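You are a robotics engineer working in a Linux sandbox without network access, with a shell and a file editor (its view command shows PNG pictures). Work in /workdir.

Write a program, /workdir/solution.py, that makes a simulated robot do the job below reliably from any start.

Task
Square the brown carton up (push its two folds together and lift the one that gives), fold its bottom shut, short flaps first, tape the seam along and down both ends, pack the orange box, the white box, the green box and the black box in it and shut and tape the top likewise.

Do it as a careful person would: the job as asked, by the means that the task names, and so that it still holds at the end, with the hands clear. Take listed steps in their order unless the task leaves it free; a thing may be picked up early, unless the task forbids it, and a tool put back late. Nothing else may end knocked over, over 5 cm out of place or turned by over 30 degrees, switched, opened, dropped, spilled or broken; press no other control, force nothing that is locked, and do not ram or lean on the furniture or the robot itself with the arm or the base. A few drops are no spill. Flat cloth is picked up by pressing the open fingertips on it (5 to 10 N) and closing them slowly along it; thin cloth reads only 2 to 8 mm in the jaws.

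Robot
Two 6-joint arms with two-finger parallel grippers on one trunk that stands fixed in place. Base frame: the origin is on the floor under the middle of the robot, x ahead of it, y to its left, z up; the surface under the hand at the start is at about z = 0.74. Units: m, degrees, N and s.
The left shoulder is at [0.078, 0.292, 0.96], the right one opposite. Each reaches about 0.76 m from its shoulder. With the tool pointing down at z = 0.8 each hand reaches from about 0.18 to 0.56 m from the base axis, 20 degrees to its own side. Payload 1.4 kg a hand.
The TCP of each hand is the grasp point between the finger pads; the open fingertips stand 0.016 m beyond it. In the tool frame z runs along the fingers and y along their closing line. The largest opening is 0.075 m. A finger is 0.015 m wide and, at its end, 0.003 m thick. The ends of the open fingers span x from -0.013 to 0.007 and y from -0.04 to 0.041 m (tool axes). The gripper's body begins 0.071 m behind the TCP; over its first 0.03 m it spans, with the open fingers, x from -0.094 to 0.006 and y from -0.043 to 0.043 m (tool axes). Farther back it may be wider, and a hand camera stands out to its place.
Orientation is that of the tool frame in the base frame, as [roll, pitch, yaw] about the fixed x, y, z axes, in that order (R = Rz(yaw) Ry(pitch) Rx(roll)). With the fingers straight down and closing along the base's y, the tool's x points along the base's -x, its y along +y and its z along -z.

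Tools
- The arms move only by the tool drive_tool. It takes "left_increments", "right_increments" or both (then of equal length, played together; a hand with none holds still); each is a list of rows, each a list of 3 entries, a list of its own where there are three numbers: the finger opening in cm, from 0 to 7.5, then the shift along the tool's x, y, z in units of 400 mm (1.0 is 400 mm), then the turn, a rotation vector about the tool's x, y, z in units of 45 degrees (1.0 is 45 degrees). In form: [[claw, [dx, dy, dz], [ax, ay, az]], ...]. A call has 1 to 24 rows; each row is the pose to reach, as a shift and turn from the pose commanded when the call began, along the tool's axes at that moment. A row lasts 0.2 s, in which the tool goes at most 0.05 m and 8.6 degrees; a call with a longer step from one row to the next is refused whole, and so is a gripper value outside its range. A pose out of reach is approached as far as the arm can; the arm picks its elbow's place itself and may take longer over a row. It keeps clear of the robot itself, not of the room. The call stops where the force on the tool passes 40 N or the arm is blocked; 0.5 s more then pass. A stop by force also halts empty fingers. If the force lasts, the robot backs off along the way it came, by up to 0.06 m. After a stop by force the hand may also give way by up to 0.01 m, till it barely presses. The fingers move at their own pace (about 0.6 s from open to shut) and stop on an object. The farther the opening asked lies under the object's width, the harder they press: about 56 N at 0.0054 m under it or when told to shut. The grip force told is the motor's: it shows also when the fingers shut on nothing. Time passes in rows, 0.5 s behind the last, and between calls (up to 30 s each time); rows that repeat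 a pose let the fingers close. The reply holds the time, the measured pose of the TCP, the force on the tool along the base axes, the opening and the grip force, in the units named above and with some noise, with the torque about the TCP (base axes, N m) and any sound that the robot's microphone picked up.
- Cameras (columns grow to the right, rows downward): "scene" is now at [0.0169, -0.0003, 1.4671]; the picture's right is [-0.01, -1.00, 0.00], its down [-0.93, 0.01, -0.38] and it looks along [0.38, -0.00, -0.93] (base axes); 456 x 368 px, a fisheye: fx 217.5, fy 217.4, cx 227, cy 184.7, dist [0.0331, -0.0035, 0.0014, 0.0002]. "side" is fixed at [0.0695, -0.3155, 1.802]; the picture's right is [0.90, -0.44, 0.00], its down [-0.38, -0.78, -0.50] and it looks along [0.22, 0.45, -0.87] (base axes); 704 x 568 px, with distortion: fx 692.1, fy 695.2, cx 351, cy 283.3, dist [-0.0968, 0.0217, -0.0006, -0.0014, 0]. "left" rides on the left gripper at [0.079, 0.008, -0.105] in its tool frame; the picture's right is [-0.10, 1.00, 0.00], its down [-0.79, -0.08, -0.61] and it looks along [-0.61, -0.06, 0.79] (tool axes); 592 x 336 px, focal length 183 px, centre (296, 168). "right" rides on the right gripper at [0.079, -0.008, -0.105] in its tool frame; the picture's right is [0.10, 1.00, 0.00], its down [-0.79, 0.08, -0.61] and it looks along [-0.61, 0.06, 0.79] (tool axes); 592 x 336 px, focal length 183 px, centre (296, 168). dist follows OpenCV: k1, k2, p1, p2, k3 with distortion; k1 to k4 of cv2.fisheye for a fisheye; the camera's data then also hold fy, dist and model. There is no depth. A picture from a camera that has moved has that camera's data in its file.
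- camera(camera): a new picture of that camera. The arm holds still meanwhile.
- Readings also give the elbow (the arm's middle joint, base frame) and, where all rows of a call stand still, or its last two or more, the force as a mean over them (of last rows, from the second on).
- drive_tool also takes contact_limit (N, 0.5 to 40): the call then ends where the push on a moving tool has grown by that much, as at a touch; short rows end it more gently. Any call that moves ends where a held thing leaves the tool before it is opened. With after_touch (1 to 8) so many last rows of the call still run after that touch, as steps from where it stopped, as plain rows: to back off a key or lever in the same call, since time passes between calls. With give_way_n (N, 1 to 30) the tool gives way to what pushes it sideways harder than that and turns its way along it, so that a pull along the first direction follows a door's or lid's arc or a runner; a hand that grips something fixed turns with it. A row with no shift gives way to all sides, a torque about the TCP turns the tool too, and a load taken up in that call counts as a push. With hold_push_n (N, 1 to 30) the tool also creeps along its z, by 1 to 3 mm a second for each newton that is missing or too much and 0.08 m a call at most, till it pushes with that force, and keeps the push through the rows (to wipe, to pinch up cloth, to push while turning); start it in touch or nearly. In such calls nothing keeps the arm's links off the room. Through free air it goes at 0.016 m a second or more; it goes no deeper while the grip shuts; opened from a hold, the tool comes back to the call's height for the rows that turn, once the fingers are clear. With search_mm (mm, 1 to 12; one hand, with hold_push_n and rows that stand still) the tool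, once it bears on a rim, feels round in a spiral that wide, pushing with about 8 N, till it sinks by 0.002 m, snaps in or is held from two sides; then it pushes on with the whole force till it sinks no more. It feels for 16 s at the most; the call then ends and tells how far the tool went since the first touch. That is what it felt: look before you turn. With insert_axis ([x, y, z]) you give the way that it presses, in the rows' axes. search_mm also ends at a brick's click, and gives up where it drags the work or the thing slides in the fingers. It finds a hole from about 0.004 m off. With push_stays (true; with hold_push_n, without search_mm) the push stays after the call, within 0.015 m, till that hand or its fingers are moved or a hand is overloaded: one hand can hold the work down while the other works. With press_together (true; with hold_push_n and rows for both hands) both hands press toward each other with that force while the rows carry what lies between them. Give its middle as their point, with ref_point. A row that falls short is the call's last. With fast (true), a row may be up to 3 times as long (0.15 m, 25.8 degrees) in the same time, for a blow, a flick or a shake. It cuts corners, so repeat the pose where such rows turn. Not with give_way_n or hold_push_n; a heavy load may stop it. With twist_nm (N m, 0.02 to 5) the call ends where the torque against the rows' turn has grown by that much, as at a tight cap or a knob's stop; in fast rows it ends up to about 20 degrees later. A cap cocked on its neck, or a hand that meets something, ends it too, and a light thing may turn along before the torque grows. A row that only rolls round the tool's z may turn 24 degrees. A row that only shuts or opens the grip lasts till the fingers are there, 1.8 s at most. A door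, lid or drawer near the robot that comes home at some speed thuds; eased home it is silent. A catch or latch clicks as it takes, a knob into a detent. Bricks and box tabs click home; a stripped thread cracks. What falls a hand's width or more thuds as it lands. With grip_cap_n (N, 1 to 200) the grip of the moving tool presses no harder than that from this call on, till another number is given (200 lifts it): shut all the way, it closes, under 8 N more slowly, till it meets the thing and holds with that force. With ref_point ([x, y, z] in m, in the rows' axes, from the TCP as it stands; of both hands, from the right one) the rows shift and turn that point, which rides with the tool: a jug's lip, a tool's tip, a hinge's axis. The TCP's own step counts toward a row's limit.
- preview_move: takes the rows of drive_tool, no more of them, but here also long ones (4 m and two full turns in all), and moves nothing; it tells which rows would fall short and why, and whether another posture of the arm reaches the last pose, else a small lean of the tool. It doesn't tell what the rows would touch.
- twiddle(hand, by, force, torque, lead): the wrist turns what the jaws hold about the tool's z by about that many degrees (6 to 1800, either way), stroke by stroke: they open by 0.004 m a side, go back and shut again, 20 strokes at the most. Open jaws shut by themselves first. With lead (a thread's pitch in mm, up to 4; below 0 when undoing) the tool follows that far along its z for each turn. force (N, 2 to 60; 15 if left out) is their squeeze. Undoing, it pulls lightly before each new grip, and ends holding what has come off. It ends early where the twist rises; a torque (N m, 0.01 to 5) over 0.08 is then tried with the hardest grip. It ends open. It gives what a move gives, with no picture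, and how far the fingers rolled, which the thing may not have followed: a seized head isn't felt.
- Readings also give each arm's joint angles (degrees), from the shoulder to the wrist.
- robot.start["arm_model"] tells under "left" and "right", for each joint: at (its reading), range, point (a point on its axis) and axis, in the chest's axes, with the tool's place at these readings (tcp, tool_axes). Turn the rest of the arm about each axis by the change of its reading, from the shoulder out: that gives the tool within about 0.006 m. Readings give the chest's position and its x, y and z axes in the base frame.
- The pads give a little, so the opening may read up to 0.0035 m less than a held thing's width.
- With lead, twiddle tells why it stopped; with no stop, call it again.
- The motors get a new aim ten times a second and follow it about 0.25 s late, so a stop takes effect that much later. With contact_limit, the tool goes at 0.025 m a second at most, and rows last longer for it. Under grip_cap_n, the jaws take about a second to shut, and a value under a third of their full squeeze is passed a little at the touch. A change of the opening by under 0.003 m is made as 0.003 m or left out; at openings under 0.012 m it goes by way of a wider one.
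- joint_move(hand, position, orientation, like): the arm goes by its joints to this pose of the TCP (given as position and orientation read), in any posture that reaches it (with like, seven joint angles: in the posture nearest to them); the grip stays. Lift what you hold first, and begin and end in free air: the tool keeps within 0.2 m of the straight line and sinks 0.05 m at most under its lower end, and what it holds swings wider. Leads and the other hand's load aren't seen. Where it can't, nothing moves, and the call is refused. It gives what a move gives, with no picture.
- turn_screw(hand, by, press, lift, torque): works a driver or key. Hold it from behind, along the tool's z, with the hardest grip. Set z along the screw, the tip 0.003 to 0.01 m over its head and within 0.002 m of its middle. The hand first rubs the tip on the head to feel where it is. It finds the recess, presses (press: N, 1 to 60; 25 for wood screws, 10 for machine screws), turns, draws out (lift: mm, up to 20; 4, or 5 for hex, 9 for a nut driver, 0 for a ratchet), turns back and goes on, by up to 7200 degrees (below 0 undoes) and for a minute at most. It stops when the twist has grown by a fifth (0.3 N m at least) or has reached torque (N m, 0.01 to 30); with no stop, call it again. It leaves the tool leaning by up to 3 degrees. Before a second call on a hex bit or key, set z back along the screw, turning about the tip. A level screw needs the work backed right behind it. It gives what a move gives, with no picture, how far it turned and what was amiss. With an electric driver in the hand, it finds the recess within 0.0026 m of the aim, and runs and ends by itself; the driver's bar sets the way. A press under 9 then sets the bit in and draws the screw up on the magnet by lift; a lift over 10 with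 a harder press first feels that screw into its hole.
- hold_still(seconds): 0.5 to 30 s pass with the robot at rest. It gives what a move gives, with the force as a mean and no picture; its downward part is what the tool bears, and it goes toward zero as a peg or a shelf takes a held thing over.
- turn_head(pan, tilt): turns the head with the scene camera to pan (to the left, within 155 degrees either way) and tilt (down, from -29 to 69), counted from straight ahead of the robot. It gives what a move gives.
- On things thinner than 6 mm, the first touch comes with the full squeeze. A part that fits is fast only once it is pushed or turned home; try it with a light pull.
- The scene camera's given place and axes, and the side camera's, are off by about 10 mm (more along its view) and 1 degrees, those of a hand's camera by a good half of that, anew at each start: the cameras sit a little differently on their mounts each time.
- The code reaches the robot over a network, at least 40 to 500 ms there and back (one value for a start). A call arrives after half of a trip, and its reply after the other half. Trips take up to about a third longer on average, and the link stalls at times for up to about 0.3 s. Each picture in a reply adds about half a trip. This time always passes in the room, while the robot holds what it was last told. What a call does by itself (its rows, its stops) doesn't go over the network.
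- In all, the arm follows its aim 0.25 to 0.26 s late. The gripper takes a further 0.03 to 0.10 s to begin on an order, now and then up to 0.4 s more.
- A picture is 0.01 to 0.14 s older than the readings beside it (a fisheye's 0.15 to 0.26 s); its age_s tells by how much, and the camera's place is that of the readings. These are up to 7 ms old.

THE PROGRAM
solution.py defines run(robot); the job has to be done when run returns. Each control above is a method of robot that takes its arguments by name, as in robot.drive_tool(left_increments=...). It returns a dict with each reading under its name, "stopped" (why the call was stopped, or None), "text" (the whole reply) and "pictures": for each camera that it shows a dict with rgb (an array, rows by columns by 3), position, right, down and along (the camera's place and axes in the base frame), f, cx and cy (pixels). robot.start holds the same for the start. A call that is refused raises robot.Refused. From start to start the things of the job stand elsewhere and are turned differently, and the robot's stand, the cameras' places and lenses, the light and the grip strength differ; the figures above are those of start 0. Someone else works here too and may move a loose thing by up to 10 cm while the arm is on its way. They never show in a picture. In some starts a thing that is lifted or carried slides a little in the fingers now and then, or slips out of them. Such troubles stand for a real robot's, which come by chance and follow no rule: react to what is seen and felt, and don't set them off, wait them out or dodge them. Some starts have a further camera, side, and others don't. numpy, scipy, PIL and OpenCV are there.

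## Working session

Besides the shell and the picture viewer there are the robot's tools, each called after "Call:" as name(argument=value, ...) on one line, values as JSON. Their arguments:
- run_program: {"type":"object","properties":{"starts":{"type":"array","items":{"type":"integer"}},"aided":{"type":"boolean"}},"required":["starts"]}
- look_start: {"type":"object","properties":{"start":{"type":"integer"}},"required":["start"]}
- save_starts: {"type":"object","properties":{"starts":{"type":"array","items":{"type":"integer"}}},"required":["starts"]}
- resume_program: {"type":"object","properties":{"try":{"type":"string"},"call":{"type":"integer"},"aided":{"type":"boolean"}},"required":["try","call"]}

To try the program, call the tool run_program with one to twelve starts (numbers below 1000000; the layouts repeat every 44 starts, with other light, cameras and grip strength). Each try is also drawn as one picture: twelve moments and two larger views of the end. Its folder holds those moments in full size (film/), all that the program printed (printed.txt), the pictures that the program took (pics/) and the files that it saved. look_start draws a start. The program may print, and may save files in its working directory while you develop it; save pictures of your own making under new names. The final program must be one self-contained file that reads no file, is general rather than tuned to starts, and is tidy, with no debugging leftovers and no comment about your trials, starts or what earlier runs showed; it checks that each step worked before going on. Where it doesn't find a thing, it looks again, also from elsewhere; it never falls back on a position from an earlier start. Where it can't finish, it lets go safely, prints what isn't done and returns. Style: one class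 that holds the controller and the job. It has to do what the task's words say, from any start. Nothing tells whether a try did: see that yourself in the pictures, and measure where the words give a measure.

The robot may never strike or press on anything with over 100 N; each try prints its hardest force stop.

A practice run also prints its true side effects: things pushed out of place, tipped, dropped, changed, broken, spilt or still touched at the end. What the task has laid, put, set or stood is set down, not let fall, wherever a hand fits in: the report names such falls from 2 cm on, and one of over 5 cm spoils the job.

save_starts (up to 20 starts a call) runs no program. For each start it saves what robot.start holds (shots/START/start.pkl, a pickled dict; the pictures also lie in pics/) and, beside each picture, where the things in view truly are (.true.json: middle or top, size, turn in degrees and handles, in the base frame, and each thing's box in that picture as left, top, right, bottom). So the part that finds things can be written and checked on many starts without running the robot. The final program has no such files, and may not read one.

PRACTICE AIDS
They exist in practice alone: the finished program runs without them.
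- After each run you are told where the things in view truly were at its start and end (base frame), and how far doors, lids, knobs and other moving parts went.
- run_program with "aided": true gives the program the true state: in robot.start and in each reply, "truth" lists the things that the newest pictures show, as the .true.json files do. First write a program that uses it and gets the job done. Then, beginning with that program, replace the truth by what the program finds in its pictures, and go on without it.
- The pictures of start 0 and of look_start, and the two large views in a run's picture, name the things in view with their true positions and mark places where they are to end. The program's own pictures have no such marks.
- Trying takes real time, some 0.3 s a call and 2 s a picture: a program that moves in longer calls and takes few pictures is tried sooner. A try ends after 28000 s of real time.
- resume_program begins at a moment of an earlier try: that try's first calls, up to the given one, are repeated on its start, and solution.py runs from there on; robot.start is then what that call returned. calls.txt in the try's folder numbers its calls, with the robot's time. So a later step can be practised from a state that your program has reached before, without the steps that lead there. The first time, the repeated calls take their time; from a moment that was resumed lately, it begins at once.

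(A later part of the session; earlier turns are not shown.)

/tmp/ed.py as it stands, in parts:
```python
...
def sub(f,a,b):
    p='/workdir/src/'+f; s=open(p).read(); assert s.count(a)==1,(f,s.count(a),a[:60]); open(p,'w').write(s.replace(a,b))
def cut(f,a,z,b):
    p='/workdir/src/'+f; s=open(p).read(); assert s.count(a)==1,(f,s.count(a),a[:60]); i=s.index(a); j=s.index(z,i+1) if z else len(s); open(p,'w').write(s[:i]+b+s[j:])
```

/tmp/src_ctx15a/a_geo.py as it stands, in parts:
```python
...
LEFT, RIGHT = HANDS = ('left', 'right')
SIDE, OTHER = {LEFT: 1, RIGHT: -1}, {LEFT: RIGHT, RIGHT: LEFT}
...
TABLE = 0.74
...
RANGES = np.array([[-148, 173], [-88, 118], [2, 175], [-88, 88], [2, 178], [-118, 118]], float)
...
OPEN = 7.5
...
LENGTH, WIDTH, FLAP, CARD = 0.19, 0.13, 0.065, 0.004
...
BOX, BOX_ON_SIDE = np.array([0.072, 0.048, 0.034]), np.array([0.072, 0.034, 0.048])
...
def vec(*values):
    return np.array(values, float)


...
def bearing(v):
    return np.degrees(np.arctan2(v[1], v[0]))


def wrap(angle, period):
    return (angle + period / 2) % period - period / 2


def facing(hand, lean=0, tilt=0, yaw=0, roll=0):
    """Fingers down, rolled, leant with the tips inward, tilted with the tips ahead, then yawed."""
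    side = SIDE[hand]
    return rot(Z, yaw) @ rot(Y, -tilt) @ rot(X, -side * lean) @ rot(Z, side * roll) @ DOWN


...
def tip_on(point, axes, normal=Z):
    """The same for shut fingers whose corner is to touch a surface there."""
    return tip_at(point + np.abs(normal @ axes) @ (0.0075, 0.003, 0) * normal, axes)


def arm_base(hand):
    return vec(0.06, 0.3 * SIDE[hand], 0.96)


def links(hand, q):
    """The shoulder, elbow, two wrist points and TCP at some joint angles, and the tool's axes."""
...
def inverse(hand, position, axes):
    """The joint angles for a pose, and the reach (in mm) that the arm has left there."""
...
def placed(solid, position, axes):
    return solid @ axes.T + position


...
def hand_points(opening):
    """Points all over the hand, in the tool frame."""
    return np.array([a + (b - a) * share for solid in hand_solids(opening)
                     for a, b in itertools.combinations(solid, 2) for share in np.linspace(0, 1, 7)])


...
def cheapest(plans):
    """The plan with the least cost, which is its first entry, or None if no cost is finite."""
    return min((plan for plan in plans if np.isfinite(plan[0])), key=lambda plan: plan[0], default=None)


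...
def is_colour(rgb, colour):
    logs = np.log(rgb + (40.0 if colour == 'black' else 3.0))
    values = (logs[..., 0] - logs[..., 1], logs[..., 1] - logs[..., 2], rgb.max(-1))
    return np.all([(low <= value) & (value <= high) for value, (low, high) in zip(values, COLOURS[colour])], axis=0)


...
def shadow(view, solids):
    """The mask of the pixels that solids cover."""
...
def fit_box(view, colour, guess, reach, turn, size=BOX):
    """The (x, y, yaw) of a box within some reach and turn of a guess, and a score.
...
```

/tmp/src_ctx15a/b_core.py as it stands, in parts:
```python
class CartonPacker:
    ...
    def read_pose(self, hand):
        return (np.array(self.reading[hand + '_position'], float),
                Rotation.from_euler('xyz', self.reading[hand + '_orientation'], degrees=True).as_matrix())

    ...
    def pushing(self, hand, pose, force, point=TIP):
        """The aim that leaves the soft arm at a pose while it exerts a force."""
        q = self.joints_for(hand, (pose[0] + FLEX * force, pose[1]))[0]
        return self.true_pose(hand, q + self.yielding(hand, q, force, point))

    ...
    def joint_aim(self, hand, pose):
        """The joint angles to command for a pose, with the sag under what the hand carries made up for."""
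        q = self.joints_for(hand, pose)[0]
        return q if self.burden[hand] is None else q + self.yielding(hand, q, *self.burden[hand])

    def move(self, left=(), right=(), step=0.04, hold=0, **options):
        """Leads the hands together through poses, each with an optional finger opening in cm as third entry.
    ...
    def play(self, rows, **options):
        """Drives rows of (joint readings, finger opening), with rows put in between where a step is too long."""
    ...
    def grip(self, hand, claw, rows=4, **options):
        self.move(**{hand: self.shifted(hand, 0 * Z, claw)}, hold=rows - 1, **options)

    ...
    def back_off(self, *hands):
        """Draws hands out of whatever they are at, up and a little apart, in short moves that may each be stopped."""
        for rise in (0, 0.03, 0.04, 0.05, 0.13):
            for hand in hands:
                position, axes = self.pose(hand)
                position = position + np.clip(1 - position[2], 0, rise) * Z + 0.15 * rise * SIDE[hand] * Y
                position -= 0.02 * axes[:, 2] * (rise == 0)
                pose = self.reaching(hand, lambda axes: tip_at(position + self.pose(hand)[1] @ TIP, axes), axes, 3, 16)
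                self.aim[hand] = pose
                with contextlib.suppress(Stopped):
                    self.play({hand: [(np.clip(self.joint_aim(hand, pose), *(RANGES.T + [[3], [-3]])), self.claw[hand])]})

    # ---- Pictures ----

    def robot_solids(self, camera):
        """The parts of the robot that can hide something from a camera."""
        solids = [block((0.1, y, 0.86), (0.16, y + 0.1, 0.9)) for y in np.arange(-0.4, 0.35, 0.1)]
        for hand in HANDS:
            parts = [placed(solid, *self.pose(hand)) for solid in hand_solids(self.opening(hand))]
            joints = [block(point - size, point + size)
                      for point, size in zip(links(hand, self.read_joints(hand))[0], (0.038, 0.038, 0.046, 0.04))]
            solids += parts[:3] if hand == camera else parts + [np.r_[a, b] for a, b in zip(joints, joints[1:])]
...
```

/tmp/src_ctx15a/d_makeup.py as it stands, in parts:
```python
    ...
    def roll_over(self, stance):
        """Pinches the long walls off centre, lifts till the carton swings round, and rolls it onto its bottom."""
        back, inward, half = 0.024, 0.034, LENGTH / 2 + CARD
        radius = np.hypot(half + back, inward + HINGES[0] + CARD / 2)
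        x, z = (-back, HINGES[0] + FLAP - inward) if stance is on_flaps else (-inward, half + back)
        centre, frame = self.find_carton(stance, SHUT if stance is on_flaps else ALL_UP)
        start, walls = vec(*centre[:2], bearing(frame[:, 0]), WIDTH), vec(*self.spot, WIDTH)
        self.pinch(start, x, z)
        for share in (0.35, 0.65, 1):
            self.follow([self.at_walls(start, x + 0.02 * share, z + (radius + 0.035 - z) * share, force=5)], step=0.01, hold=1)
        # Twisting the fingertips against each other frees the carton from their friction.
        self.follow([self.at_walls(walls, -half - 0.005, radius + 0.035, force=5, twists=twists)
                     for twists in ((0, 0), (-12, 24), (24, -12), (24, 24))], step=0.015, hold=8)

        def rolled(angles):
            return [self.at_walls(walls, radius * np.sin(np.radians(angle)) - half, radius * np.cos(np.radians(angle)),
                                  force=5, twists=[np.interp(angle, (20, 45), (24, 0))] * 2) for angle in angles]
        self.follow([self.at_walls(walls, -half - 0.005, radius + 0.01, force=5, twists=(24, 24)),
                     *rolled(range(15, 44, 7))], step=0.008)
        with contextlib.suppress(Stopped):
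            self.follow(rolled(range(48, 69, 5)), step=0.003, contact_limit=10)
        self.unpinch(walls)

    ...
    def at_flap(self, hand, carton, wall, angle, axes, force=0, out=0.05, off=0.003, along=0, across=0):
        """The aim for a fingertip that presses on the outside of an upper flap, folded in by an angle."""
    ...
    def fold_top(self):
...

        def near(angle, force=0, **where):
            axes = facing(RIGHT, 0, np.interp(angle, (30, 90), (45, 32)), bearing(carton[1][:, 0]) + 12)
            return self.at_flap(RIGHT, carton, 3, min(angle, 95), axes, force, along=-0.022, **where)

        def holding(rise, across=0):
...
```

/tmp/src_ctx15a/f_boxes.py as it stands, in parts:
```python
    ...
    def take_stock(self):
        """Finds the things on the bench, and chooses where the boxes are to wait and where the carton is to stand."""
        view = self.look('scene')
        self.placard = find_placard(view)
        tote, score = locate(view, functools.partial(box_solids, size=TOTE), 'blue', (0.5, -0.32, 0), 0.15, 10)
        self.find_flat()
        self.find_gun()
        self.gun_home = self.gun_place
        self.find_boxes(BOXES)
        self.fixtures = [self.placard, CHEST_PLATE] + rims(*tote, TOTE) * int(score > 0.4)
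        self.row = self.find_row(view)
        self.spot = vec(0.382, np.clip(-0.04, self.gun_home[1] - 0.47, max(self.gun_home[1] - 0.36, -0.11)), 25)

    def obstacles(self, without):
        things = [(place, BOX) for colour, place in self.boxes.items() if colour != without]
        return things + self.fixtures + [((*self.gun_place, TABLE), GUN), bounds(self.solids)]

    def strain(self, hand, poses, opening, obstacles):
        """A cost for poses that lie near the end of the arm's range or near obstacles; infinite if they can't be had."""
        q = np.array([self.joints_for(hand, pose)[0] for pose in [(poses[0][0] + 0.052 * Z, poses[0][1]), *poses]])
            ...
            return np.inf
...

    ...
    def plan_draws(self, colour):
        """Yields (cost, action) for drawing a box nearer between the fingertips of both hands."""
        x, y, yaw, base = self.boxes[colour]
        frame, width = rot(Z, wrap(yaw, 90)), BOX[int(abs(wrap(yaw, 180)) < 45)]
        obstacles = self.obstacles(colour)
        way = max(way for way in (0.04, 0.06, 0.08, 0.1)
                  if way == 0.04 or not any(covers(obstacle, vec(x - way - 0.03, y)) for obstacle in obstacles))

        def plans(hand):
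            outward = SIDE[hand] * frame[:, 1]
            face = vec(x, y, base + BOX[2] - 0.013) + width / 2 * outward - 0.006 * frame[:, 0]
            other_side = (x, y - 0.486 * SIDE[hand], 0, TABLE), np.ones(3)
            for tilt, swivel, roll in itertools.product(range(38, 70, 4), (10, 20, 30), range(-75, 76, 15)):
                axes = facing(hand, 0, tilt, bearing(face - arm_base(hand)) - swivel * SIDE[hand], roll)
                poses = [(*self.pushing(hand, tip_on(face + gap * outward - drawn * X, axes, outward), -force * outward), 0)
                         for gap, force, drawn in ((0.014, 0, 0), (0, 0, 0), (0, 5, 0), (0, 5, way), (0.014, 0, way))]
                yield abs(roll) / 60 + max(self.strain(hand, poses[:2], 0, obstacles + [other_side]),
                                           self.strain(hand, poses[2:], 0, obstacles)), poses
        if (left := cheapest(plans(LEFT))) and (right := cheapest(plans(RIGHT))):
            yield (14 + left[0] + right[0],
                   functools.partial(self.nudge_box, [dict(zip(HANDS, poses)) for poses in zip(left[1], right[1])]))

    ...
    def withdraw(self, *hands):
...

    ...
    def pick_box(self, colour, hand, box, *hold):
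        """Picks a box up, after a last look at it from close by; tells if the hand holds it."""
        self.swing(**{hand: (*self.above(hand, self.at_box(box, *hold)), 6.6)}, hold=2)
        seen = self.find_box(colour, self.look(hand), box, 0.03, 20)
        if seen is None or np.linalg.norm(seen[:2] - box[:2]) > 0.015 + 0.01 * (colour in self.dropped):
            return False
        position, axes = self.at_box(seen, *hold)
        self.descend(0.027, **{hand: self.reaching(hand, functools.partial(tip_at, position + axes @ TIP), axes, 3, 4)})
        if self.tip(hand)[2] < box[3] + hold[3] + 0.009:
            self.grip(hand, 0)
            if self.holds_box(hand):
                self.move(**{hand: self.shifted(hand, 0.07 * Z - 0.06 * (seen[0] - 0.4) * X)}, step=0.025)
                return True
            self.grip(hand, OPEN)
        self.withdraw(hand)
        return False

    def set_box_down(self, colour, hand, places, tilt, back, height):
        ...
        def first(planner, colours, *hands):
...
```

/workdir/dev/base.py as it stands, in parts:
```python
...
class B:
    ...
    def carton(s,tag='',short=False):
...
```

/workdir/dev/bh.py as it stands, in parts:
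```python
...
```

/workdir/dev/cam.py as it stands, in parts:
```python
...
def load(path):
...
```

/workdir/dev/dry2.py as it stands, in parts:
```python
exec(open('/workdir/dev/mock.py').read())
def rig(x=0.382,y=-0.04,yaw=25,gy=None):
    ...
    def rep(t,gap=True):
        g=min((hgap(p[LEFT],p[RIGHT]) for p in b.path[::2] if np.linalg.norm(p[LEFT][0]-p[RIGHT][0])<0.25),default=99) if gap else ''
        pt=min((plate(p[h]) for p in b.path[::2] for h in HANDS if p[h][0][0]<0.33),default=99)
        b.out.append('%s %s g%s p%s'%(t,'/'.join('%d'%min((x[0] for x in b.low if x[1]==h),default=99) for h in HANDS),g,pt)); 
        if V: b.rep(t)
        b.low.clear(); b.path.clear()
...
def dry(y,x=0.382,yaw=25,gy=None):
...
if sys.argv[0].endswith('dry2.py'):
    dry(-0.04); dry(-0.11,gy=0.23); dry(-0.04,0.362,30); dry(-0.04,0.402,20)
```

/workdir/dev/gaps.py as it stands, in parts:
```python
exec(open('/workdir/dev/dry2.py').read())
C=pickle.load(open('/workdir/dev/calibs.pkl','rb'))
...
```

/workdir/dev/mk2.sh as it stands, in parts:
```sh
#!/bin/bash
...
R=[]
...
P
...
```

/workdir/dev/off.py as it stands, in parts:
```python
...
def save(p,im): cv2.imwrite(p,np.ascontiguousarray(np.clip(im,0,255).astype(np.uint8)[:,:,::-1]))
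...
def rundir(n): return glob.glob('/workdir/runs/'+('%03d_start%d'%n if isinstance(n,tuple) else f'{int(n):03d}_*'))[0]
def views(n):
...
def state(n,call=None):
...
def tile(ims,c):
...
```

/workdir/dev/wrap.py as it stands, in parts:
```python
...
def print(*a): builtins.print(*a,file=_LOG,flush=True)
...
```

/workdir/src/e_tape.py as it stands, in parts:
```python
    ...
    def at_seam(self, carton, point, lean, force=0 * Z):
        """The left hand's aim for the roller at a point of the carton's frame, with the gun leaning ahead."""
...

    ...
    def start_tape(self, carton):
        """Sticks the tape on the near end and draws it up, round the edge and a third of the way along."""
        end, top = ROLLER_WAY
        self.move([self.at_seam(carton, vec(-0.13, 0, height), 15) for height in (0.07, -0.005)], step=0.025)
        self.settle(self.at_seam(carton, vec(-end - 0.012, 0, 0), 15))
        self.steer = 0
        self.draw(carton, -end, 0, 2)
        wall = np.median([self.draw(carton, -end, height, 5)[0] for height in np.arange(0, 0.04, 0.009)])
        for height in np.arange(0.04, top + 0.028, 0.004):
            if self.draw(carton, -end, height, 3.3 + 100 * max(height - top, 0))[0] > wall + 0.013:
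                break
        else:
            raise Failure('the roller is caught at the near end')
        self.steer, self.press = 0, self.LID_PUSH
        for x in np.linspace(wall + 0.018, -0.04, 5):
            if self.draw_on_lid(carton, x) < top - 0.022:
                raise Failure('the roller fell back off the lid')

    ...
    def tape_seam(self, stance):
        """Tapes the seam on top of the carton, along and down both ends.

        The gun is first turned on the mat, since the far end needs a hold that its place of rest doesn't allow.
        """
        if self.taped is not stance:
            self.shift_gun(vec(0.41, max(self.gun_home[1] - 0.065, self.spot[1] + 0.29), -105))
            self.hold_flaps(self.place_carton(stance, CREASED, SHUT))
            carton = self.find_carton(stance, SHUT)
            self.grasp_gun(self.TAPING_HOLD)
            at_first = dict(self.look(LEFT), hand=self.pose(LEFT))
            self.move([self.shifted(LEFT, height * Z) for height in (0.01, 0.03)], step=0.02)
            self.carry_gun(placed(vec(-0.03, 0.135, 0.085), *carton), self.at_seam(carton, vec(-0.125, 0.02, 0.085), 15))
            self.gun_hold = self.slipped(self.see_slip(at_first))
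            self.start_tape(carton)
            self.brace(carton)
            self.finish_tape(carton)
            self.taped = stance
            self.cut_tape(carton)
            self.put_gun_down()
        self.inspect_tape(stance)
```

```bash
cd /workdir && python3 dev/bh.py 81 69 411 419 "white box" r | cut -c1-120; python3 dev/bh.py 81 3 566 574 "black box" r | cut -c1-120; python3 dev/hist.py 81 45 172 178 | cut -c1-200; cat > /tmp/d3.py <<'E'
exec(open('/workdir/dev/off.py').read())
run=(81,48); vs=[v for v in views(run) if 435<v['n']<475 and v['camera']=='right' and 'pick_box' in v['why']]
ims=[]
for v in vs:
    t=v['truth']['white box']; g=vec(*t['centre'][:2],wrap(t['yaw'],180),TABLE); f,s=fit_box(v,'white',g,0.03,20,BOX); print(v['n'],t['centre'],f,s)
    im=v['rgb'].copy(); m=is_colour(im,'white'); im2=im.copy(); im2[m]=(255,0,255); ims+=[im[:,100:500],im2[:,100:500]]
save('/tmp/a.png',tile(ims,4))
E
python3 /tmp/d3.py; sed -n '/^COLOURS/,/^}/p;/^def is_colour/,/^def sample/p;/^def balanced/,/^def /p;/^def fit_box/,/^def /p' src/a_geo.py
```

```text
411 camer   [0.371, -0.348, 0.757] 0.0 0
412 drive  r[0.339, -0.355, 0.9] F[0, 0, 1] w66 [0.371, -0.348, 0.757] 0.0 0
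413 camer   [0.371, -0.348, 0.757] 0.0 0
414 drive  r[0.344, -0.35, 0.832] F[1, -1, 1] w66 [0.371, -0.348, 0.757] 0.0 0
415 drive  r[0.35, -0.352, 0.806] F[0, 0, 2] w66 [0.396, -0.402, 0.757] 1.0 0
416 drive  r[0.348, -0.351, 0.78] F[-1, 0, 6] w66 [0.396, -0.402, 0.757] 1.0 0
417 drive  r[0.35, -0.352, 0.779] F[-1, 0, 2] w0 [0.396, -0.402, 0.757] 1.0 0
418 drive  r[0.35, -0.351, 0.778] F[0, 0, 0] w75 [0.399, -0.409, 0.757] 7.0 0
419 drive  r[0.344, -0.352, 0.897] F[0, 0, -1] w75 [0.399, -0.409, 0.757] 7.0 0
566 drive  r[0.374, -0.303, 0.898] F[0, 0, 1] w66 [0.407, -0.304, 0.757] -179.0 0
567 camer   [0.407, -0.304, 0.757] -179.0 0
568 drive  r[0.382, -0.302, 0.832] F[0, -1, 2] w66 [0.409, -0.301, 0.757] 180.0 0
569 drive  r[0.386, -0.301, 0.805] F[-1, 0, 1] w66 [0.441, -0.261, 0.757] -179.0 0
570 drive  r[0.388, -0.303, 0.803] F[-3, 0, 0] w66 [0.441, -0.261, 0.757] -179.0 0
571 drive  r[0.388, -0.303, 0.777] F[0, 0, 2] w66 [0.441, -0.261, 0.757] -179.0 0
572 drive  r[0.387, -0.303, 0.776] F[0, 0, 0] w0 [0.441, -0.261, 0.757] -179.0 0
573 drive  r[0.389, -0.303, 0.777] F[-1, 0, 0] w75 [0.442, -0.261, 0.757] -179.0 0
574 drive  r[0.382, -0.306, 0.895] F[1, 1, -1] w75 [0.442, -0.261, 0.757] -179.0 0
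172 drive t284 l[0.345, 0.131, 0.758] F[1, 0, -2] r[0.349, -0.206, 0.761] F[0, 0, 0]    
173 drive t286 l[0.347, 0.124, 0.76] F[-1, 9, 0] r[0.349, -0.199, 0.761] F[2, -10, 0]    
174 drive t289 l[0.348, 0.123, 0.76] F[0, 12, -1] r[0.351, -0.197, 0.792] F[1, -13, -1]    
175 drive t290 l[0.349, 0.12, 0.761] F[1, 21, -1] r[0.351, -0.195, 0.794] F[0, -22, 1]    
176 drive t292 l[0.349, 0.123, 0.759] F[2, 4, 3] r[0.351, -0.198, 0.793] F[-3, -4, 1]    
177 drive t296 l[0.35, 0.133, 0.756] F[-1, 5, 2] r[0.352, -0.136, 0.869] F[2, -6, 4]    
178 drive t299 l[0.351, 0.13, 0.758] F[0, 5, 1] r[0.352, -0.036, 0.874] F[-2, -5, 3] leftT=4   
439 [0.307, -0.544, 0.757] [ 0.3062 -0.5365  2.8493] 0.27380952
455 [0.307, -0.544, 0.757] [ 0.3046 -0.5444 -2.749 ] 0.08993712
471 [0.307, -0.544, 0.757] [ 0.3066 -0.5448 -1.1413] 0.853177
COLOURS = {
    'mat': ((-0.7, -0.28), (-0.45, -0.08), (110, 255), None),
    'brown': ((0.06, 0.36), (0.13, 0.55), (45, 255), (1, 0, -1)),
    'orange': ((0.36, 1.0), (0.15, 1.6), (60, 255), (1, 0, -1)),
    'green': ((-2.5, -0.25), (0.1, 1.2), (30, 255), (0, 1, -1)),
    'white': ((-0.12, 0.1), (-0.1, 0.1), (190, 255), (1, 0, 0)),
    'black': ((-0.2, 0.1), (-0.2, 0.1), (0, 100), (0, 0, -1)),
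    'grey': ((-0.1, 0.04), (-0.08, 0.05), (115, 200), None),
    'blue': ((-2.0, -0.3), (-2.5, -0.7), (70, 255), None),
    'red': ((0.4, 3.0), (-0.3, 0.2), (70, 255), (1, -0.5, -0.5)),
}
def is_colour(rgb, colour):
    logs = np.log(rgb + (40.0 if colour == 'black' else 3.0))
    values = (logs[..., 0] - logs[..., 1], logs[..., 1] - logs[..., 2], rgb.max(-1))
    return np.all([(low <= value) & (value <= high) for value, (low, high) in zip(values, COLOURS[colour])], axis=0)


def balanced(rgb):
def balanced(rgb):
    """A picture with its exposure and colour cast taken out by the look of the bench mat, if that is in it."""
    """A picture with its exposure and colour cast taken out by the look of the bench mat, if that is in it."""
    mat = rgb[is_colour(rgb, 'mat')]
    mat = rgb[is_colour(rgb, 'mat')]
    gain = MAT / np.median(mat, axis=0) if len(mat) > 1500 else 1
    gain = MAT / np.median(mat, axis=0) if len(mat) > 1500 else 1
    return np.where(rgb.min(-1, keepdims=True) > 236, 255, np.minimum(rgb * gain, 255)).astype(np.float32)
    return np.where(rgb.min(-1, keepdims=True) > 236, 255, np.minimum(rgb * gain, 255)).astype(np.float32)




def shadow(view, solids):
def shadow(view, solids):
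    """The mask of the pixels that solids cover."""
    mask = np.zeros(view['rgb'].shape[:2], np.uint8)
    for solid in solids:
        if ((solid - view['position']) @ view['axes'][:, 2]).max() > 0.01:
            hull = cv2.convexHull(np.rint(project(view, solid) * 16).astype(np.int32))
            cv2.fillConvexPoly(mask, hull, 255, shift=4)
    return mask


def unhidden(view, solids):
    """The mask of the pixels that lie well clear of solids."""
    return 255 - cv2.dilate(shadow(view, solids), np.ones((9, 9), np.uint8))


def outline(view, solids, spacing=4):
    """Points on the unhidden silhouette of solids, as weights on their corners, and the outward normals."""
    corners = np.concatenate(solids)
    weights, tangents, first = [], [], 0
    for solid in solids:
        pixels = project(view, solid).astype(np.float32)
        hull = cv2.convexHull(pixels, returnPoints=False).ravel()
        for i, j in zip(hull, np.roll(hull, -1)):
            count = int(min(np.linalg.norm(pixels[j] - pixels[i]) / spacing, 40))
            for share in (np.arange(count) + 1) / (count + 1):
                weights.append(np.zeros(len(corners)))
                weights[-1][[first + i, first + j]] = 1 - share, share
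                tangents.append(solid[j] - solid[i])
        first += len(solid)
    weights, tangents = np.reshape(weights, (-1, len(corners))), np.reshape(tangents, (-1, 3))
    pixels = project(view, weights @ corners)
    normals = (project(view, weights @ corners + 0.01 * tangents) - pixels)[:, ::-1] * (1, -1)
    normals /= np.linalg.norm(normals, axis=1, keepdims=True)
    if not len(pixels):
        return weights, normals
    probes = pixels[:, None] + normals[:, None] * vec(-3, 2, 4)[:, None]
    keep = (sample(shadow(view, solids), probes)[:, 1:] < 128).all(1) & sample(view['clear'], probes).all(1)
    return weights[keep], normals[keep]


def find_edges(view, pixels, normals, colour, reach):
    """How far along each normal a region of some colour ends; NaN where it doesn't within reach."""
    steps = np.arange(-reach - 4, reach + 4.1, 0.5)
    probes = pixels[:, None] + normals[:, None] * steps[:, None]
    strips = sample(view['rgb'], probes)
    fall = -gaussian_filter1d(strips @ COLOURS[colour][3], 1.6, axis=1, order=1)
    inside = is_colour(strips, colour)
    clear = sample(view['clear'], probes) > 0
    ends = (np.roll(inside, 4, 1) | np.roll(inside, 7, 1)) & ~np.roll(inside, -7, 1) & np.roll(clear, -4, 1)
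    peaks = (fall >= np.roll(fall, 1, 1)) & (fall >= np.roll(fall, -1, 1)) & (fall > 2.5) & (np.abs(steps) <= reach)
    score = fall * (ends & peaks) / (1 + (steps / reach) ** 2)
    rows, best = np.arange(len(pixels)), score.argmax(1)
    before, at, after = (fall[rows, best + k] for k in (-1, 0, 1))
    offsets = steps[best] + 0.25 * (after - before) / np.maximum(2 * at - before - after, 1e-6)
    return np.where(score[rows, best] > 0, offsets, np.nan)


def fit_outline(build, start, spread, colour, reaches, extra=lambda x: ()):
    """Fits the parameters of build(x) -> (solids, views) so that the silhouettes lie on the pictures' edges.

    Spread is how far each parameter may be off its start; extra(x) gives further, weighted residuals.
    Returns the parameters and, for each view, its number of silhouette points and of those on an edge.
    """
    start, spread = np.asarray(start, float), np.asarray(spread, float)
    change = np.zeros(len(start))
    for reach in reaches:
        solids, views = build(start + change * spread)
        marks, counts = [], []
        for view in views:
            weights, normals = outline(view, solids)
            pixels = project(view, weights @ np.concatenate(solids))
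            offsets = find_edges(view, pixels, normals, colour, reach) if len(pixels) else np.zeros(0)
            found = ~np.isnan(offsets)
            marks.append((weights[found], normals[found], (pixels + normals * offsets[:, None])[found]))
            counts.append((len(offsets), np.sum(np.abs(offsets[found]) < 1.2)))

        def misses(change):
            x = start + change * spread
            solids, views = build(x)
            corners = np.concatenate(solids)
            return np.concatenate([np.sum((project(view, weights @ corners) - edges) * normals, axis=1)
                                   for view, (weights, normals, edges) in zip(views, marks)] + [extra(x)])

        miss = misses(change)
        slopes = np.array([(misses(change + 0.01 * e) - miss) / 0.01 for e in np.eye(len(start))]).T
        step, edge_count = np.zeros(len(start)), sum(len(mark[0]) for mark in marks)
        for tolerance in np.geomspace(reach, max(0.5, reach / 8), 5):
            trust = 0.5 / (1 + ((miss + slopes @ step) / tolerance) ** 2)
            trust[edge_count:] = 1
            step = -np.linalg.solve(slopes.T * trust @ slopes + np.eye(len(start)), slopes.T * trust @ miss + change)
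        change += step
    return start + change * spread, np.array(counts)


def level_grid(x, y, height, half, cell):
    steps = np.arange(-half, half + 1) * cell
    return np.dstack([*np.meshgrid(x + steps, y + steps, indexing='ij'), np.full((len(steps),) * 2, height)])


def find_placard(view):
    """The obstacle that begins at the foot of the wide white card of instructions, if one stands on the bench."""
    places = level_grid(0.75, 0.05, TABLE, 120, 0.003)
    white = is_colour(sample(view['rgb'], project(view, places)), 'white')
    _, labels, extents, _ = cv2.connectedComponentsWithStats(white.astype(np.uint8))
    widths = extents[1:, cv2.CC_STAT_WIDTH]
    if widths.max(initial=0) < 60:
        return FAR_AWAY
    card = labels == 1 + widths.argmax()
    foot = places[card.argmax(0), np.arange(len(card))][card.any(0)]
    x, y, _ = foot[foot[:, 0] < np.median(foot[:, 0]) + 0.045].T
    slope, offset = siegelslopes(x, y)
    axes = rot(Z, -np.degrees(np.arctan(slope)))
    middle = vec(offset + slope * y.mean(), y.mean(), 0) + 0.2 * axes[:, 0]
    return (*middle[:2], bearing(axes[:, 0]), TABLE), vec(0.4, np.ptp(y), 0.4)


def search(view, shape, colour, guess, reach, yaws, cell=0.003, core=slice(None)):
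    """The (x, y, yaw) near a guess at which the solids shape(x, y, yaw) best match a colour, and a score up to 1.

    The core solids should have the colour, and nothing should have it just outside all the solids.
    """
    corners = np.concatenate(shape(*guess[:2], 0))
    half, play = int(np.linalg.norm(np.ptp(corners, axis=0)) / 1.5 / cell) + 8, int(reach / cell)
    places = level_grid(*guess[:2], np.concatenate(shape(*guess[:2], 0)[core])[:, 2].mean(), half + play, cell)
    pixels = project(view, places)
    votes = np.where(is_colour(sample(view['rgb'], pixels), colour), 1, -1) * (sample(view['clear'], pixels) > 0)
    found = []
    for yaw in yaws:
        solids = shape(*guess[:2], yaw)
        inside, whole = (sample(shadow(view, part), pixels[play:-play, play:-play]) // 128
                         for part in (solids[core], solids))
        rim = cv2.dilate(whole, np.ones((7, 7))) - whole
        pattern = inside / max(inside.sum(), 1) - rim / max(rim.sum(), 1)
        scores = cv2.matchTemplate(votes.astype(np.float32), pattern.astype(np.float32) / 2, cv2.TM_CCORR)
        scores[covers(view['placard'], places[half:-half, half:-half], 0.02)] = -1
        row, column = np.unravel_index(scores.argmax(), scores.shape)
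        found.append((scores.max(), *places[row + half, column + half, :2], yaw))
    score, *pose = max(found)
    return vec(*pose), score


def locate(view, shape, colour, guess, reach, turn, core=slice(None)):
    """A coarse search within some reach and turn of a guess, and then a fine one."""
    guess = search(view, shape, colour, guess, reach, guess[2] + np.arange(-turn, turn + 1, 10), 0.004, core)[0]
    return search(view, shape, colour, guess, 0.015, guess[2] + np.arange(-14, 15, 2), 0.0015, core)


def fit_box(view, colour, guess, reach, turn, size=BOX):
def fit_box(view, colour, guess, reach, turn, size=BOX):
    """The (x, y, yaw) of a box within some reach and turn of a guess, and a score.
    """The (x, y, yaw) of a box within some reach and turn of a guess, and a score.


    The print is filtered out first. The white box stands out by its top only, and the black one is
    The print is filtered out first. The white box stands out by its top only, and the black one is
    also tried in a brightened picture, which parts it from its shadow.
    also tried in a brightened picture, which parts it from its shadow.
    """
    """
    shape = functools.partial(box_solids, base=guess[3], size=size)
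    shape = functools.partial(box_solids, base=guess[3], size=size)
    plain = cv2.morphologyEx(view['rgb'], cv2.MORPH_CLOSE if colour == 'white' else cv2.MORPH_OPEN,
    plain = cv2.morphologyEx(view['rgb'], cv2.MORPH_CLOSE if colour == 'white' else cv2.MORPH_OPEN,
                             np.ones((7, 7) if view['camera'] in HANDS else (3, 3)))
                             np.ones((7, 7) if view['camera'] in HANDS else (3, 3)))
    views = [dict(view, rgb=plain * gain) for gain in ((1, 1.25, 1.5) if colour == 'black' else (1,))]
    views = [dict(view, rgb=plain * gain) for gain in ((1, 1.25, 1.5) if colour == 'black' else (1,))]
    cores = [slice(1)] * (colour == 'white') + [slice(2)] * (colour != 'white' or size is not BOX)
    cores = [slice(1)] * (colour == 'white') + [slice(2)] * (colour != 'white' or size is not BOX)
    rough, score, view, core = max(((*locate(view, shape, colour, guess, reach, turn, core), view, core)
    rough, score, view, core = max(((*locate(view, shape, colour, guess, reach, turn, core), view, core)
                                    for view in views for core in cores), key=lambda found: found[1])
                                    for view in views for core in cores), key=lambda found: found[1])
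    return fit_outline(lambda x: (shape(*x)[core], [view]), rough, (0.01, 0.01, 20), colour, (3, 2, 2, 1.5))[0], score
    return fit_outline(lambda x: (shape(*x)[core], [view]), rough, (0.01, 0.01, 20), colour, (3, 2, 2, 1.5))[0], score




def fit_carton(view, shape, guess, reach, turn):
def fit_carton(view, shape, guess, reach, turn):
    """The (x, y, yaw, skew) near a guess of the carton whose solids are shape(x, y, yaw, skew), and a score up to 1."""
    rough, cover = search(view, shape, 'brown', guess, reach, guess[2] + np.arange(-turn, turn + 1, 3))
    place, [(points, matched)] = fit_outline(lambda x: (shape(*x), [view]), (*rough, 0), (0.02, 0.02, 5, 4), 'brown',
                                             (7, 5, 3, 2))
    return place, matched / max(points, 20) * (cover > 0.5)


def tape_cover(view, carton, spots):
    """The share of some (x, z) in the seam's plane at which the carton is more orange than to either side."""
    points = np.array([[(x, y, z) for y in (-0.044, -0.01, 0.01, 0.044)] for x, z in spots])
    rgb = sample(cv2.blur(view['rgb'], (3, 3)), project(view, placed(points, *carton)))
    tint = np.log((rgb[..., 0] + 3) / (rgb[..., 2] + 3))
    return np.mean(tint[:, 1:3].min(1) > np.maximum(tint[:, ::3].max(1), 0.3) + 0.13)
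```

View /tmp/a.png

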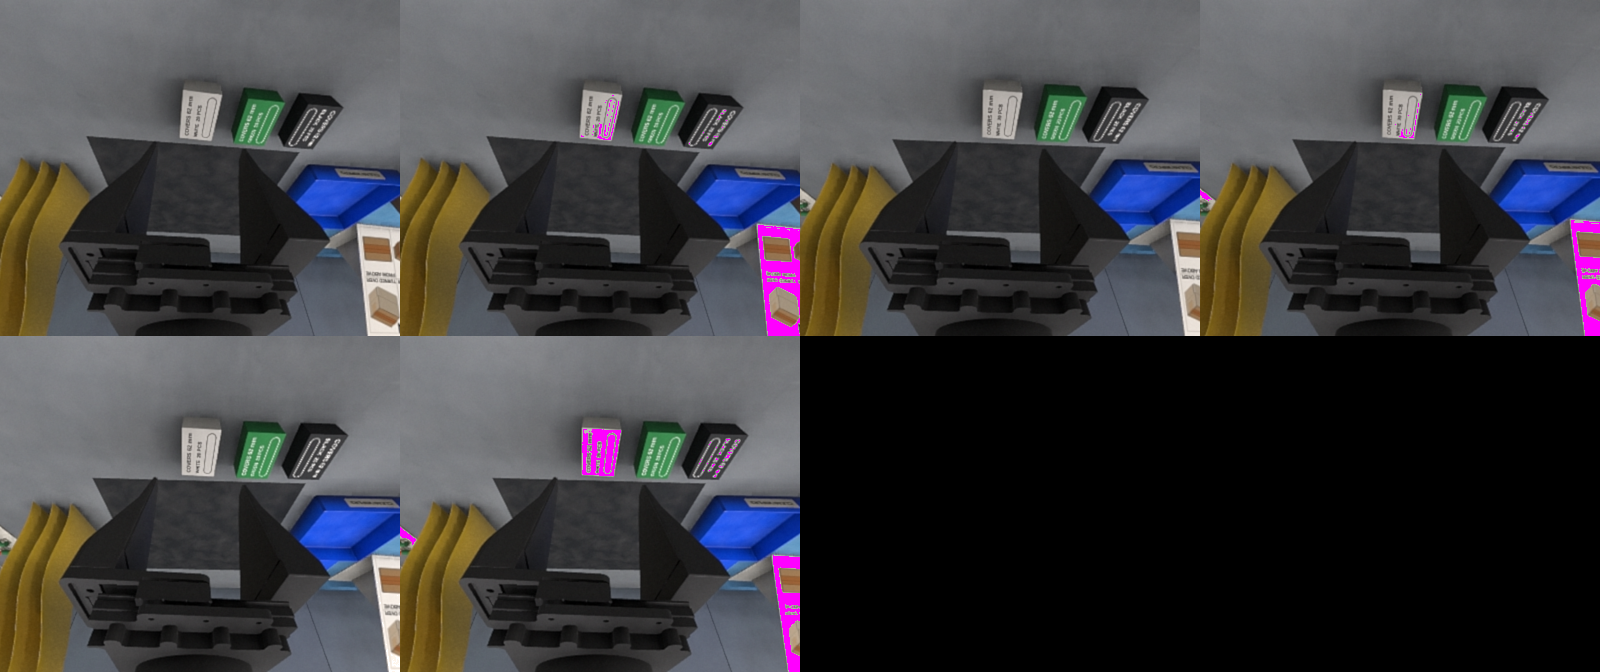

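```bash
cd /workdir && cat > /tmp/e.py <<'E'
exec(open('/workdir/dev/ed.py').read())
sub('a_geo.py','''    The print is filtered out first. The white box stands out by its top only, and the black one is
    also tried in a brightened picture, which parts it from its shadow.
''','''    The print is filtered out first. The white box stands out by its top only. It and the black one are
    tried at several exposures: that parts the black one from its shadow, and a hand's picture may be unbalanced.
''')
sub('a_geo.py',"""    views = [dict(view, rgb=plain * gain) for gain in ((1, 1.25, 1.5) if colour == 'black' else (1,))]
""","""    gains = {'black': (1, 1.25, 1.5), 'white': (1, 0.85, 1.2) if view['camera'] in HANDS else (1,)}
    views = [dict(view, rgb=plain * gain) for gain in gains.get(colour, (1,))]
""")
sub('b_core.py','''                    self.play({hand: [(np.clip(self.joint_aim(hand, pose), *(RANGES.T + [[3], [-3]])), self.claw[hand])]})
''','''                    self.play({hand: [(np.clip(self.joint_aim(hand, pose), *(RANGES.T + [[3], [-3]])), self.claw[hand])]})
        for hand in hands:
            self.realign(hand)

    def realign(self, hand):
        """Commands the pose that the rows count from outright, since a pose out of reach leaves it uncertain."""
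        position, axes = self.command[hand]
        with contextlib.suppress(self.robot.Refused):
            self.reading = self.robot.joint_move(hand=hand, position=list(position), like=self.reading[hand + '_joint angles'],
                                                 orientation=list(Rotation.from_matrix(axes).as_euler('xyz', degrees=True)))
''')
sub('f_boxes.py','''            self.grip(hand, OPEN)
            self.withdraw(hand)

    def line''','''            self.grip(hand, OPEN)
            self.back_off(hand)

    def line''')
sub('d_makeup.py','''        def near(angle, force=0, **where):
            axes = facing(RIGHT, 0, np.interp(angle, (30, 90), (45, 32)), bearing(carton[1][:, 0]) + 12)
            return self.at_flap(RIGHT, carton, 3, min(angle, 95), axes, force, along=-0.022, **where)
''','''        def near(angle, force=0, out=0.05, **where):
            tilt = np.interp(angle, (30, 90), (45, 32)) - np.interp(out, (0.05, 0.11), (0, 14))
            axes = facing(RIGHT, 0, tilt, bearing(carton[1][:, 0]) + 12)
            return self.at_flap(RIGHT, carton, 3, min(angle, 95), axes, force, out, along=-0.022, **where)
''')
sub('d_makeup.py',"vec(*self.spot, WIDTH)\n        self.pinch","vec(*self.spot + 0.012 * X, WIDTH)\n        self.pinch")
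sub('f_boxes.py',"""        self.spot = vec(0.382, np.clip(-0.04, self.gun_home[1] - 0.47, max(self.gun_home[1] - 0.36, -0.11)), 25)
""","""        y = np.clip(-0.04, self.gun_home[1] - 0.47, max(self.gun_home[1] - 0.36, -0.1))
        self.spot = vec(0.382, y, np.interp(y, (-0.1, -0.04), (18, 25)))
""")
E
python3 /tmp/e.py; python3 - <<'E'
s=open('/workdir/dev/mock.py').read()
s+='''
def agap(pl,pr):
    """left hand / arm against right arm axis and vice versa (mm)"""
    def seg(h,p):
        L=links(h,inverse(h,*p[:2])[0])[0]; return np.concatenate([np.linspace(a,b,12) for a,b in zip(L[:3],L[1:4])])
    out=[]
    for (h,p),(o,q) in (((LEFT,pl),(RIGHT,pr)),((RIGHT,pr),(LEFT,pl))):
        out.append(np.linalg.norm(placed(hand_points(0.02),*p[:2])[:,None]-seg(o,q)[None],axis=2).min())
    return round(1000*min(out))
'''
open('/workdir/dev/mock.py','w').write(s)
s=open('/workdir/dev/dry2.py').read()
s=s.replace("b.out.append('%s %s g%s p%s'%(t,","ag=min((agap(p[LEFT],p[RIGHT]) for p in b.path),default=999)\n        b.out.append('%s %s g%s p%s a%s'%(t,").replace(",g,pt));",",g,pt,ag));")
s=s.replace("dry(-0.04); dry(-0.11,gy=0.23); dry(-0.04,0.362,30); dry(-0.04,0.402,20)","[dry(*a) for a in eval(sys.argv[1])]")
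open('/workdir/dev/dry2.py','w').write(s)
E
cat > /tmp/d4.py <<'E'
exec(open('/workdir/dev/mock.py').read())
run=(81,81); R={x['n']:x['r'] for x in map(json.loads,open(rundir(run)+'/calls.jsonl'))}
for n in (293,295,376,456):
    b=state(run,n-1 if n!=293 else n); c=dict(b.command); b.reading=R[n]; print(n,agap(b.read_pose(LEFT),b.read_pose(RIGHT)),agap(c[LEFT],c[RIGHT]))
for s in (19,72,69):
    run=(81,s); R={x['n']:x['r'] for x in map(json.loads,open(rundir(run)+'/calls.jsonl'))}
    b=state(run,'held'); n=[int(l.split()[4]) for l in open(rundir(run)+'/log.txt',errors='replace') if 'MARK held' in l]
    for k in n:
        o=[]
        for j in range(k-1,k+12):
            if 'left_position' in R[j]: b.reading=R[j]; o.append(agap(b.read_pose(LEFT),b.read_pose(RIGHT)))
        print(s,o)
E
python3 /tmp/d4.py; timeout 500 python3 dev/dry2.py "[(-0.11,0.382,25,0.23),(-0.1,0.382,18,0.23),(-0.115,0.37,23,0.23),(-0.1,0.40,13,0.23),(-0.08,0.382,20,0.28)]"
```

```text
293 88 91
295 88 91
0.382 -0.11 25 stand 99/17 g99 p14 a360 | short 14/18 g44 p30 a122 | long 18/2 g26 p108 a182 | hold 99/5 g99 p110 a492 | carry 19/99 g57 p100 a93 | tape 38/4 g28 p55 a73 | down 18/99 g99 p95 a489 | hold 99/18 g99 p108 a497 | carry 19/99 g51 p77 a98 | tape 27/10 g28 p25 a84 | down 18/99 g99 p95 a494 | roll 14/11 g67 p-7 a153 | pack [5, 3, 6, 8, 3, 10] 99/3 g99 p113 a464 | top 14/6 g22 p-9 a114
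0.382 -0.1 18 stand 99/17 g99 p14 a360 | short 14/11 g39 p37 a110 | long 18/6 g26 p108 a182 | hold 99/14 g99 p109 a489 | carry 19/99 g59 p100 a117 | tape 30/7 g28 p57 a97 | down 18/99 g99 p96 a512 | hold 99/18 g99 p109 a493 | carry 19/99 g54 p77 a121 | tape 26/18 g28 p32 a105 | down 18/99 g99 p96 a516 | roll 18/18 g69 p4 a193 | pack [5, 3, 6, 8, 3, 10] 99/3 g99 p113 a451 | top 14/7 g25 p-17 a113
0.37 -0.115 23 stand 99/17 g99 p8 a357 | short 15/18 g44 p30 a121 | long 18/1 g26 p42 a182 | hold 99/9 g99 p109 a489 | carry 19/99 g57 p100 a98 | tape 38/3 g28 p53 a78 | down 18/99 g99 p94 a483 | hold 99/18 g99 p108 a493 | carry 19/99 g52 p77 a105 | tape 27/14 g28 p15 a93 | down 18/99 g99 p94 a488 | roll 14/13 g67 p-16 a154 | pack [5, 3, 6, 8, 3, 10] 99/3 g99 p113 a460 | top 14/6 g22 p-17 a115
0.4 -0.1 13 stand 99/18 g99 p22 a366 | short 14/5 g28 p57 a99 | long 18/6 g26 p109 a182 | hold 99/17 g99 p109 a505 | carry 19/99 g56 p100 a128 | tape 0/11 g28 p64 a108 | down 18/99 g99 p96 a531 | hold 99/18 g99 p109 a508 | carry 19/99 g56 p83 a130 | tape 15/18 g28 p57 a111 | down 18/99 g99 p96 a534 | roll 18/18 g69 p33 a221 | pack [5, 3, 6, 8, 3, 10] 99/3 g99 p113 a458 | top 14/7 g19 p-12 a108
0.382 -0.08 20 stand 99/18 g99 p14 a313 | short 13/11 g43 p35 a112 | long 18/6 g26 p108 a182 | hold 99/14 g99 p109 a474 | carry 19/99 g58 p101 a120 | tape 29/8 g28 p57 a99 | down 18/99 g99 p98 a523 | hold 99/18 g99 p109 a477 | carry 19/99 g53 p77 a122 | tape 25/18 g28 p30 a106 | down 18/99 g99 p98 a528 | roll 18/18 g69 p1 a202 | pack [5, 3, 6, 8, 3, 10] 99/3 g99 p113 a436 | top 14/6 g23 p-17 a115Traceback (most recent call last):
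  File "/tmp/d4.py", line 4, in <module>
    b=state(run,n-1 if n!=293 else n); c=dict(b.command); b.reading=R[n]; print(n,agap(b.read_pose(LEFT),b.read_pose(RIGHT)),agap(c[LEFT],c[RIGHT]))
  File "<string>", line 23, in state
TypeError: 'NoneType' object is not subscriptable
```

```bash
cd /workdir && cat > /tmp/d4.py <<'E'
exec(open('/workdir/dev/mock.py').read())
def states(run):
    f=open(rundir(run)+'/states.pkl','rb'); S={}
    try:
        while True: x=pickle.load(f); S[x['n']]=x['vars']
    except EOFError: return S
for s in (81,19,72,69,20,45):
    run=(81,s); R={x['n']:x['r'] for x in map(json.loads,open(rundir(run)+'/calls.jsonl'))}; S=states(run)
    n=[int(l.split()[4]) for l in open(rundir(run)+'/log.txt',errors='replace') if 'MARK held' in l]
    if s==81: n+=[377,457]
    for k in n:
        c=next(t for j in range(k,0,-1) for t in R[j].get('truth') or [] if t['name']=='brown carton inside top')
        print(s,k,c['centre'],c['yaw'],[agap(S[j]['command'][LEFT],S[j]['command'][RIGHT]) for j in range(k-1,k+(12 if s!=81 else 1)) if j in S])
E
python3 /tmp/d4.py
```

```text
Traceback (most recent call last):
  File "/tmp/d4.py", line 12, in <module>
    c=next(t for j in range(k,0,-1) for t in R[j].get('truth') or [] if t['name']=='brown carton inside top')
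StopIteration
```

```bash
cd /workdir && sed -i "s/if t\['name'\]=='brown carton inside top')/if t['name']=='brown carton')/" /tmp/d4.py && sed -i "s/for j in range(k,0,-1) for t in R\[j\]/for j in range(k,0,-1) if j in R for t in R[j]/" /tmp/d4.py && python3 /tmp/d4.py
```

```text
81 294 [0.361, -0.045, 0.851] -155.0 [91, 91]
81 377 [0.362, -0.045, 0.851] -155.0 [89, 111]
81 457 [0.363, -0.049, 0.851] -155.0 [90, 113]
19 341 [0.362, -0.017, 0.851] -154.0 [95, 95, 84, 82, 81, 82, 83, 81, 81, 80, 80, 82, 82]
19 621 [0.336, -0.029, 0.787] 26.0 [95, 95, 116, 111, 111, 112, 112, 106, 105, 103, 104, 103, 101]
72 314 [0.36, -0.009, 0.851] -156.0 [108, 108, 94, 92, 94, 94, 95, 92, 95, 96, 98, 99, 100]
72 591 [0.339, -0.019, 0.787] 25.0 [100, 100, 111, 108, 108, 109, 109, 105, 104, 101, 101, 101, 100]
69 250 [0.365, -0.01, 0.851] -156.0 [106, 106, 85, 83, 84, 86, 86, 83, 84, 83, 86, 89, 92]
69 577 [0.343, -0.009, 0.787] 21.0 [112, 112, 114, 110, 112, 114, 115, 106, 106, 105, 107, 107, 107]
20 315 [0.361, 0.017, 0.851] -156.0 [117, 117, 102, 100, 101, 102, 102, 98, 96, 96, 100, 102, 104]
20 575 [0.337, 0.01, 0.787] 26.0 [111, 111, 115, 111, 114, 116, 117, 107, 104, 103, 106, 106, 106]
45 277 [0.376, 0.017, 0.851] -159.0 [147, 147, 105, 104, 103, 103, 104, 105, 107, 111, 117, 123, 127]
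45 540 [0.336, 0.008, 0.787] 28.0 [118, 118, 109, 109, 112, 114, 114, 107, 108, 108, 110, 110, 109]
```

```bash
cd /workdir && cat > /tmp/e.py <<'E'
exec(open('/workdir/dev/ed.py').read())
sub('f_boxes.py',"((0.014, 0, 0), (0, 0, 0), (0, 5, 0), (0, 5, way), (0.014, 0, way))","((0.014, 0, 0), (0, 0, 0), (0, 11, 0), (0, 11, way), (0.014, 0, way))")
sub('e_tape.py',"self.at_seam(carton, vec(-0.125, 0.02, 0.085), 15))","self.at_seam(carton, vec(-0.125, 0.03, 0.085), 15))")
sub('e_tape.py',"self.move([self.at_seam(carton, vec(-0.13, 0, height), 15) for height in (0.07, -0.005)], step=0.025)","self.move([self.at_seam(carton, vec(-0.13, *place), 15) for place in ((0.025, 0.07), (0, -0.005))], step=0.025)")
E
python3 /tmp/e.py; cat dev/mbox.py | head -50; timeout 280 python3 dev/mbox.py 8 22 29 2>&1 | cut -c1-250; dev/mk2.sh 81/8 144 81/22 129 <<'E'
LAST='lined'
E
```

```text
exec(open('/workdir/dev/mock.py').read())
import time
from multiprocessing import Pool
def one(st):
    b=mocked(st); T=truth(st); g=T.get('red tape gun',{'centre':[0.4,0.35,0],'yaw':5}); b.gun_place=vec(*g['centre'][:2],g['yaw']); b.flat=flat_true(T) if flat_true(T) is not None else vec(0.3,0.05,0)
    b.solids=lying(*b.flat)
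    b.boxes={c:vec(*T[c+' box']['centre'][:2],T[c+' box']['yaw'],TABLE) for c in BOXES}; b.find_boxes=lambda w:None; b.find_box=lambda c,v,box,*a:box.copy(); b.holds_box=lambda *a:True
    tote,sc=locate(CartonPacker(Fake(st)).look('scene'),functools.partial(box_solids,size=TOTE),'blue',(0.5,-0.32,0),0.15,10)
    if 'roll hub' in T: tote=(T['roll hub']['centre'][0]+0.26,T['roll hub']['centre'][1]-0.827,0)
    elif sc<0.5: print(st,'tote?',tote,sc)
    b.fixtures = [find_placard(CartonPacker(Fake(st)).look('scene')), CHEST_PLATE] + rims(*tote, TOTE)
    b.row=[vec(min(0.41,tote[0]-0.16),max(tote[1],-0.32)-0.03-0.08*i,0,TABLE) for i in range(4)]
    log=[]; tb=b.nudge_box; pb=b.pick_box
    def turn(stages):
        tb(stages)
        tip=np.mean([placed(TIP,*p[:2]) for p in stages[1].values()],0); c=min(BOXES,key=lambda c:np.linalg.norm(b.boxes[c][:2]-tip[:2])); x,y,yaw,_=b.boxes[c]
        if len(stages[0])==2:
            log.append('DRAW %s gap %s q%d'%(c[0],min(hgap(s[LEFT],s[RIGHT]) for s in stages),min(b.joints_for(h,s[h])[0][2] for s in stages for h in HANDS))); b.boxes[c]=b.boxes[c]-(stages[2][LEFT][0][0]-stages[3][LEFT][0][0]-0.008,0,0,0); return
        hand=[*stages[0]][0]
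        h=bearing(vec(x,y)-arm_base(hand)[:2]); a=wrap(yaw-h,180); log.append('T%s%.0f q%d'%(hand[0],a,min(b.joints_for(hand,s[hand])[0][2] for s in stages))); n=h+np.sign(a)*8
        b.boxes[c]=vec(*(vec(x,y,0)+0.021*(rot(Z,h+a)-rot(Z,n))@X)[:2],n,TABLE)
    def pick(c,h,box,*hold):
        q=b.joints_for(h,b.at_box(box,*hold))[0][2]
        if q<44: log.append('%s%s:%d/%d/%d q%d'%(c[0],h[0],hold[0],hold[1],hold[2]*1000,q))
        return pb(c,h,box,*hold)
    b.nudge_box=turn; b.pick_box=pick; b.low.clear(); t0=time.time()
    try: b.line_boxes_up(); r=''
    except Failure as e: r=str(e)
    m=min(b.low,key=lambda x:x[0]); m2=min(b.low,key=lambda x:x[2][2]); r+=' minq3 %d'%m2[2][2] if m2[2][2]<34 else ''
    if r or log or m[0]<3: print(st,*log,r,(float(m[0]),m[1],m[2]) if m[0]<3 else '','%.0fs'%(time.time()-t0),flush=True)
with Pool(2) as p: p.map(one,list(map(int,sys.argv[1:])) or range(44),1)
22 tote? [ 0.398 -0.328  0.   ] 0.16719313
22 DRAW w gap 5 q43   12s
8 DRAW b gap 0 q42   13s
29 gl:48/0/24 q40 Tl-85 q46   19sresume 081_start8 call 144 None
resume 081_start22 call 129 None
```

```bash
cd /workdir && cat > /tmp/e.py <<'E'
exec(open('/workdir/dev/ed.py').read())
cut('f_boxes.py',"            other_side = (x, y - 0.486","        if (left := cheapest(plans(LEFT)))","""            other_side = (x, y - 0.496 * SIDE[hand], 0, TABLE), np.ones(3)
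            for tilt, swivel, roll in itertools.product(range(38, 70, 4), (10, 20, 30), range(-75, 76, 15)):
                axes = facing(hand, 0, tilt, bearing(face - arm_base(hand)) - swivel * SIDE[hand], roll)
                poses = [(*self.pushing(hand, tip_on(face + gap * outward - drawn * X, axes, outward), -force * outward), 0)
                         for gap, force, drawn in ((0.014, 0, 0), (0, 0, 0), (0, squeeze, 0), (0, squeeze, way), (0.014, 0, way))]
                yield abs(roll) / 60 + max(self.strain(hand, poses[:2], 0, obstacles),
                                           self.strain(hand, poses[2:], 0, obstacles + [other_side])), poses
""")
sub('f_boxes.py',"        obstacles = self.obstacles(colour)\n        way = max","        obstacles, squeeze = self.obstacles(colour), 135 * width\n        way = max")
E
python3 /tmp/e.py; timeout 280 python3 dev/mbox.py 8 22 2>&1 | cut -c1-250; dev/mk2.sh 81/8 143 81/22 128 <<'E'
LAST='lined'
E
```

```text
22 tote? [ 0.398 -0.328  0.   ] 0.16719313
22 the white box is out of reach  7s
8 the black box is out of reach  11sresume 081_start8 call 143 231.6
resume 081_start22 call 128 274.6
```

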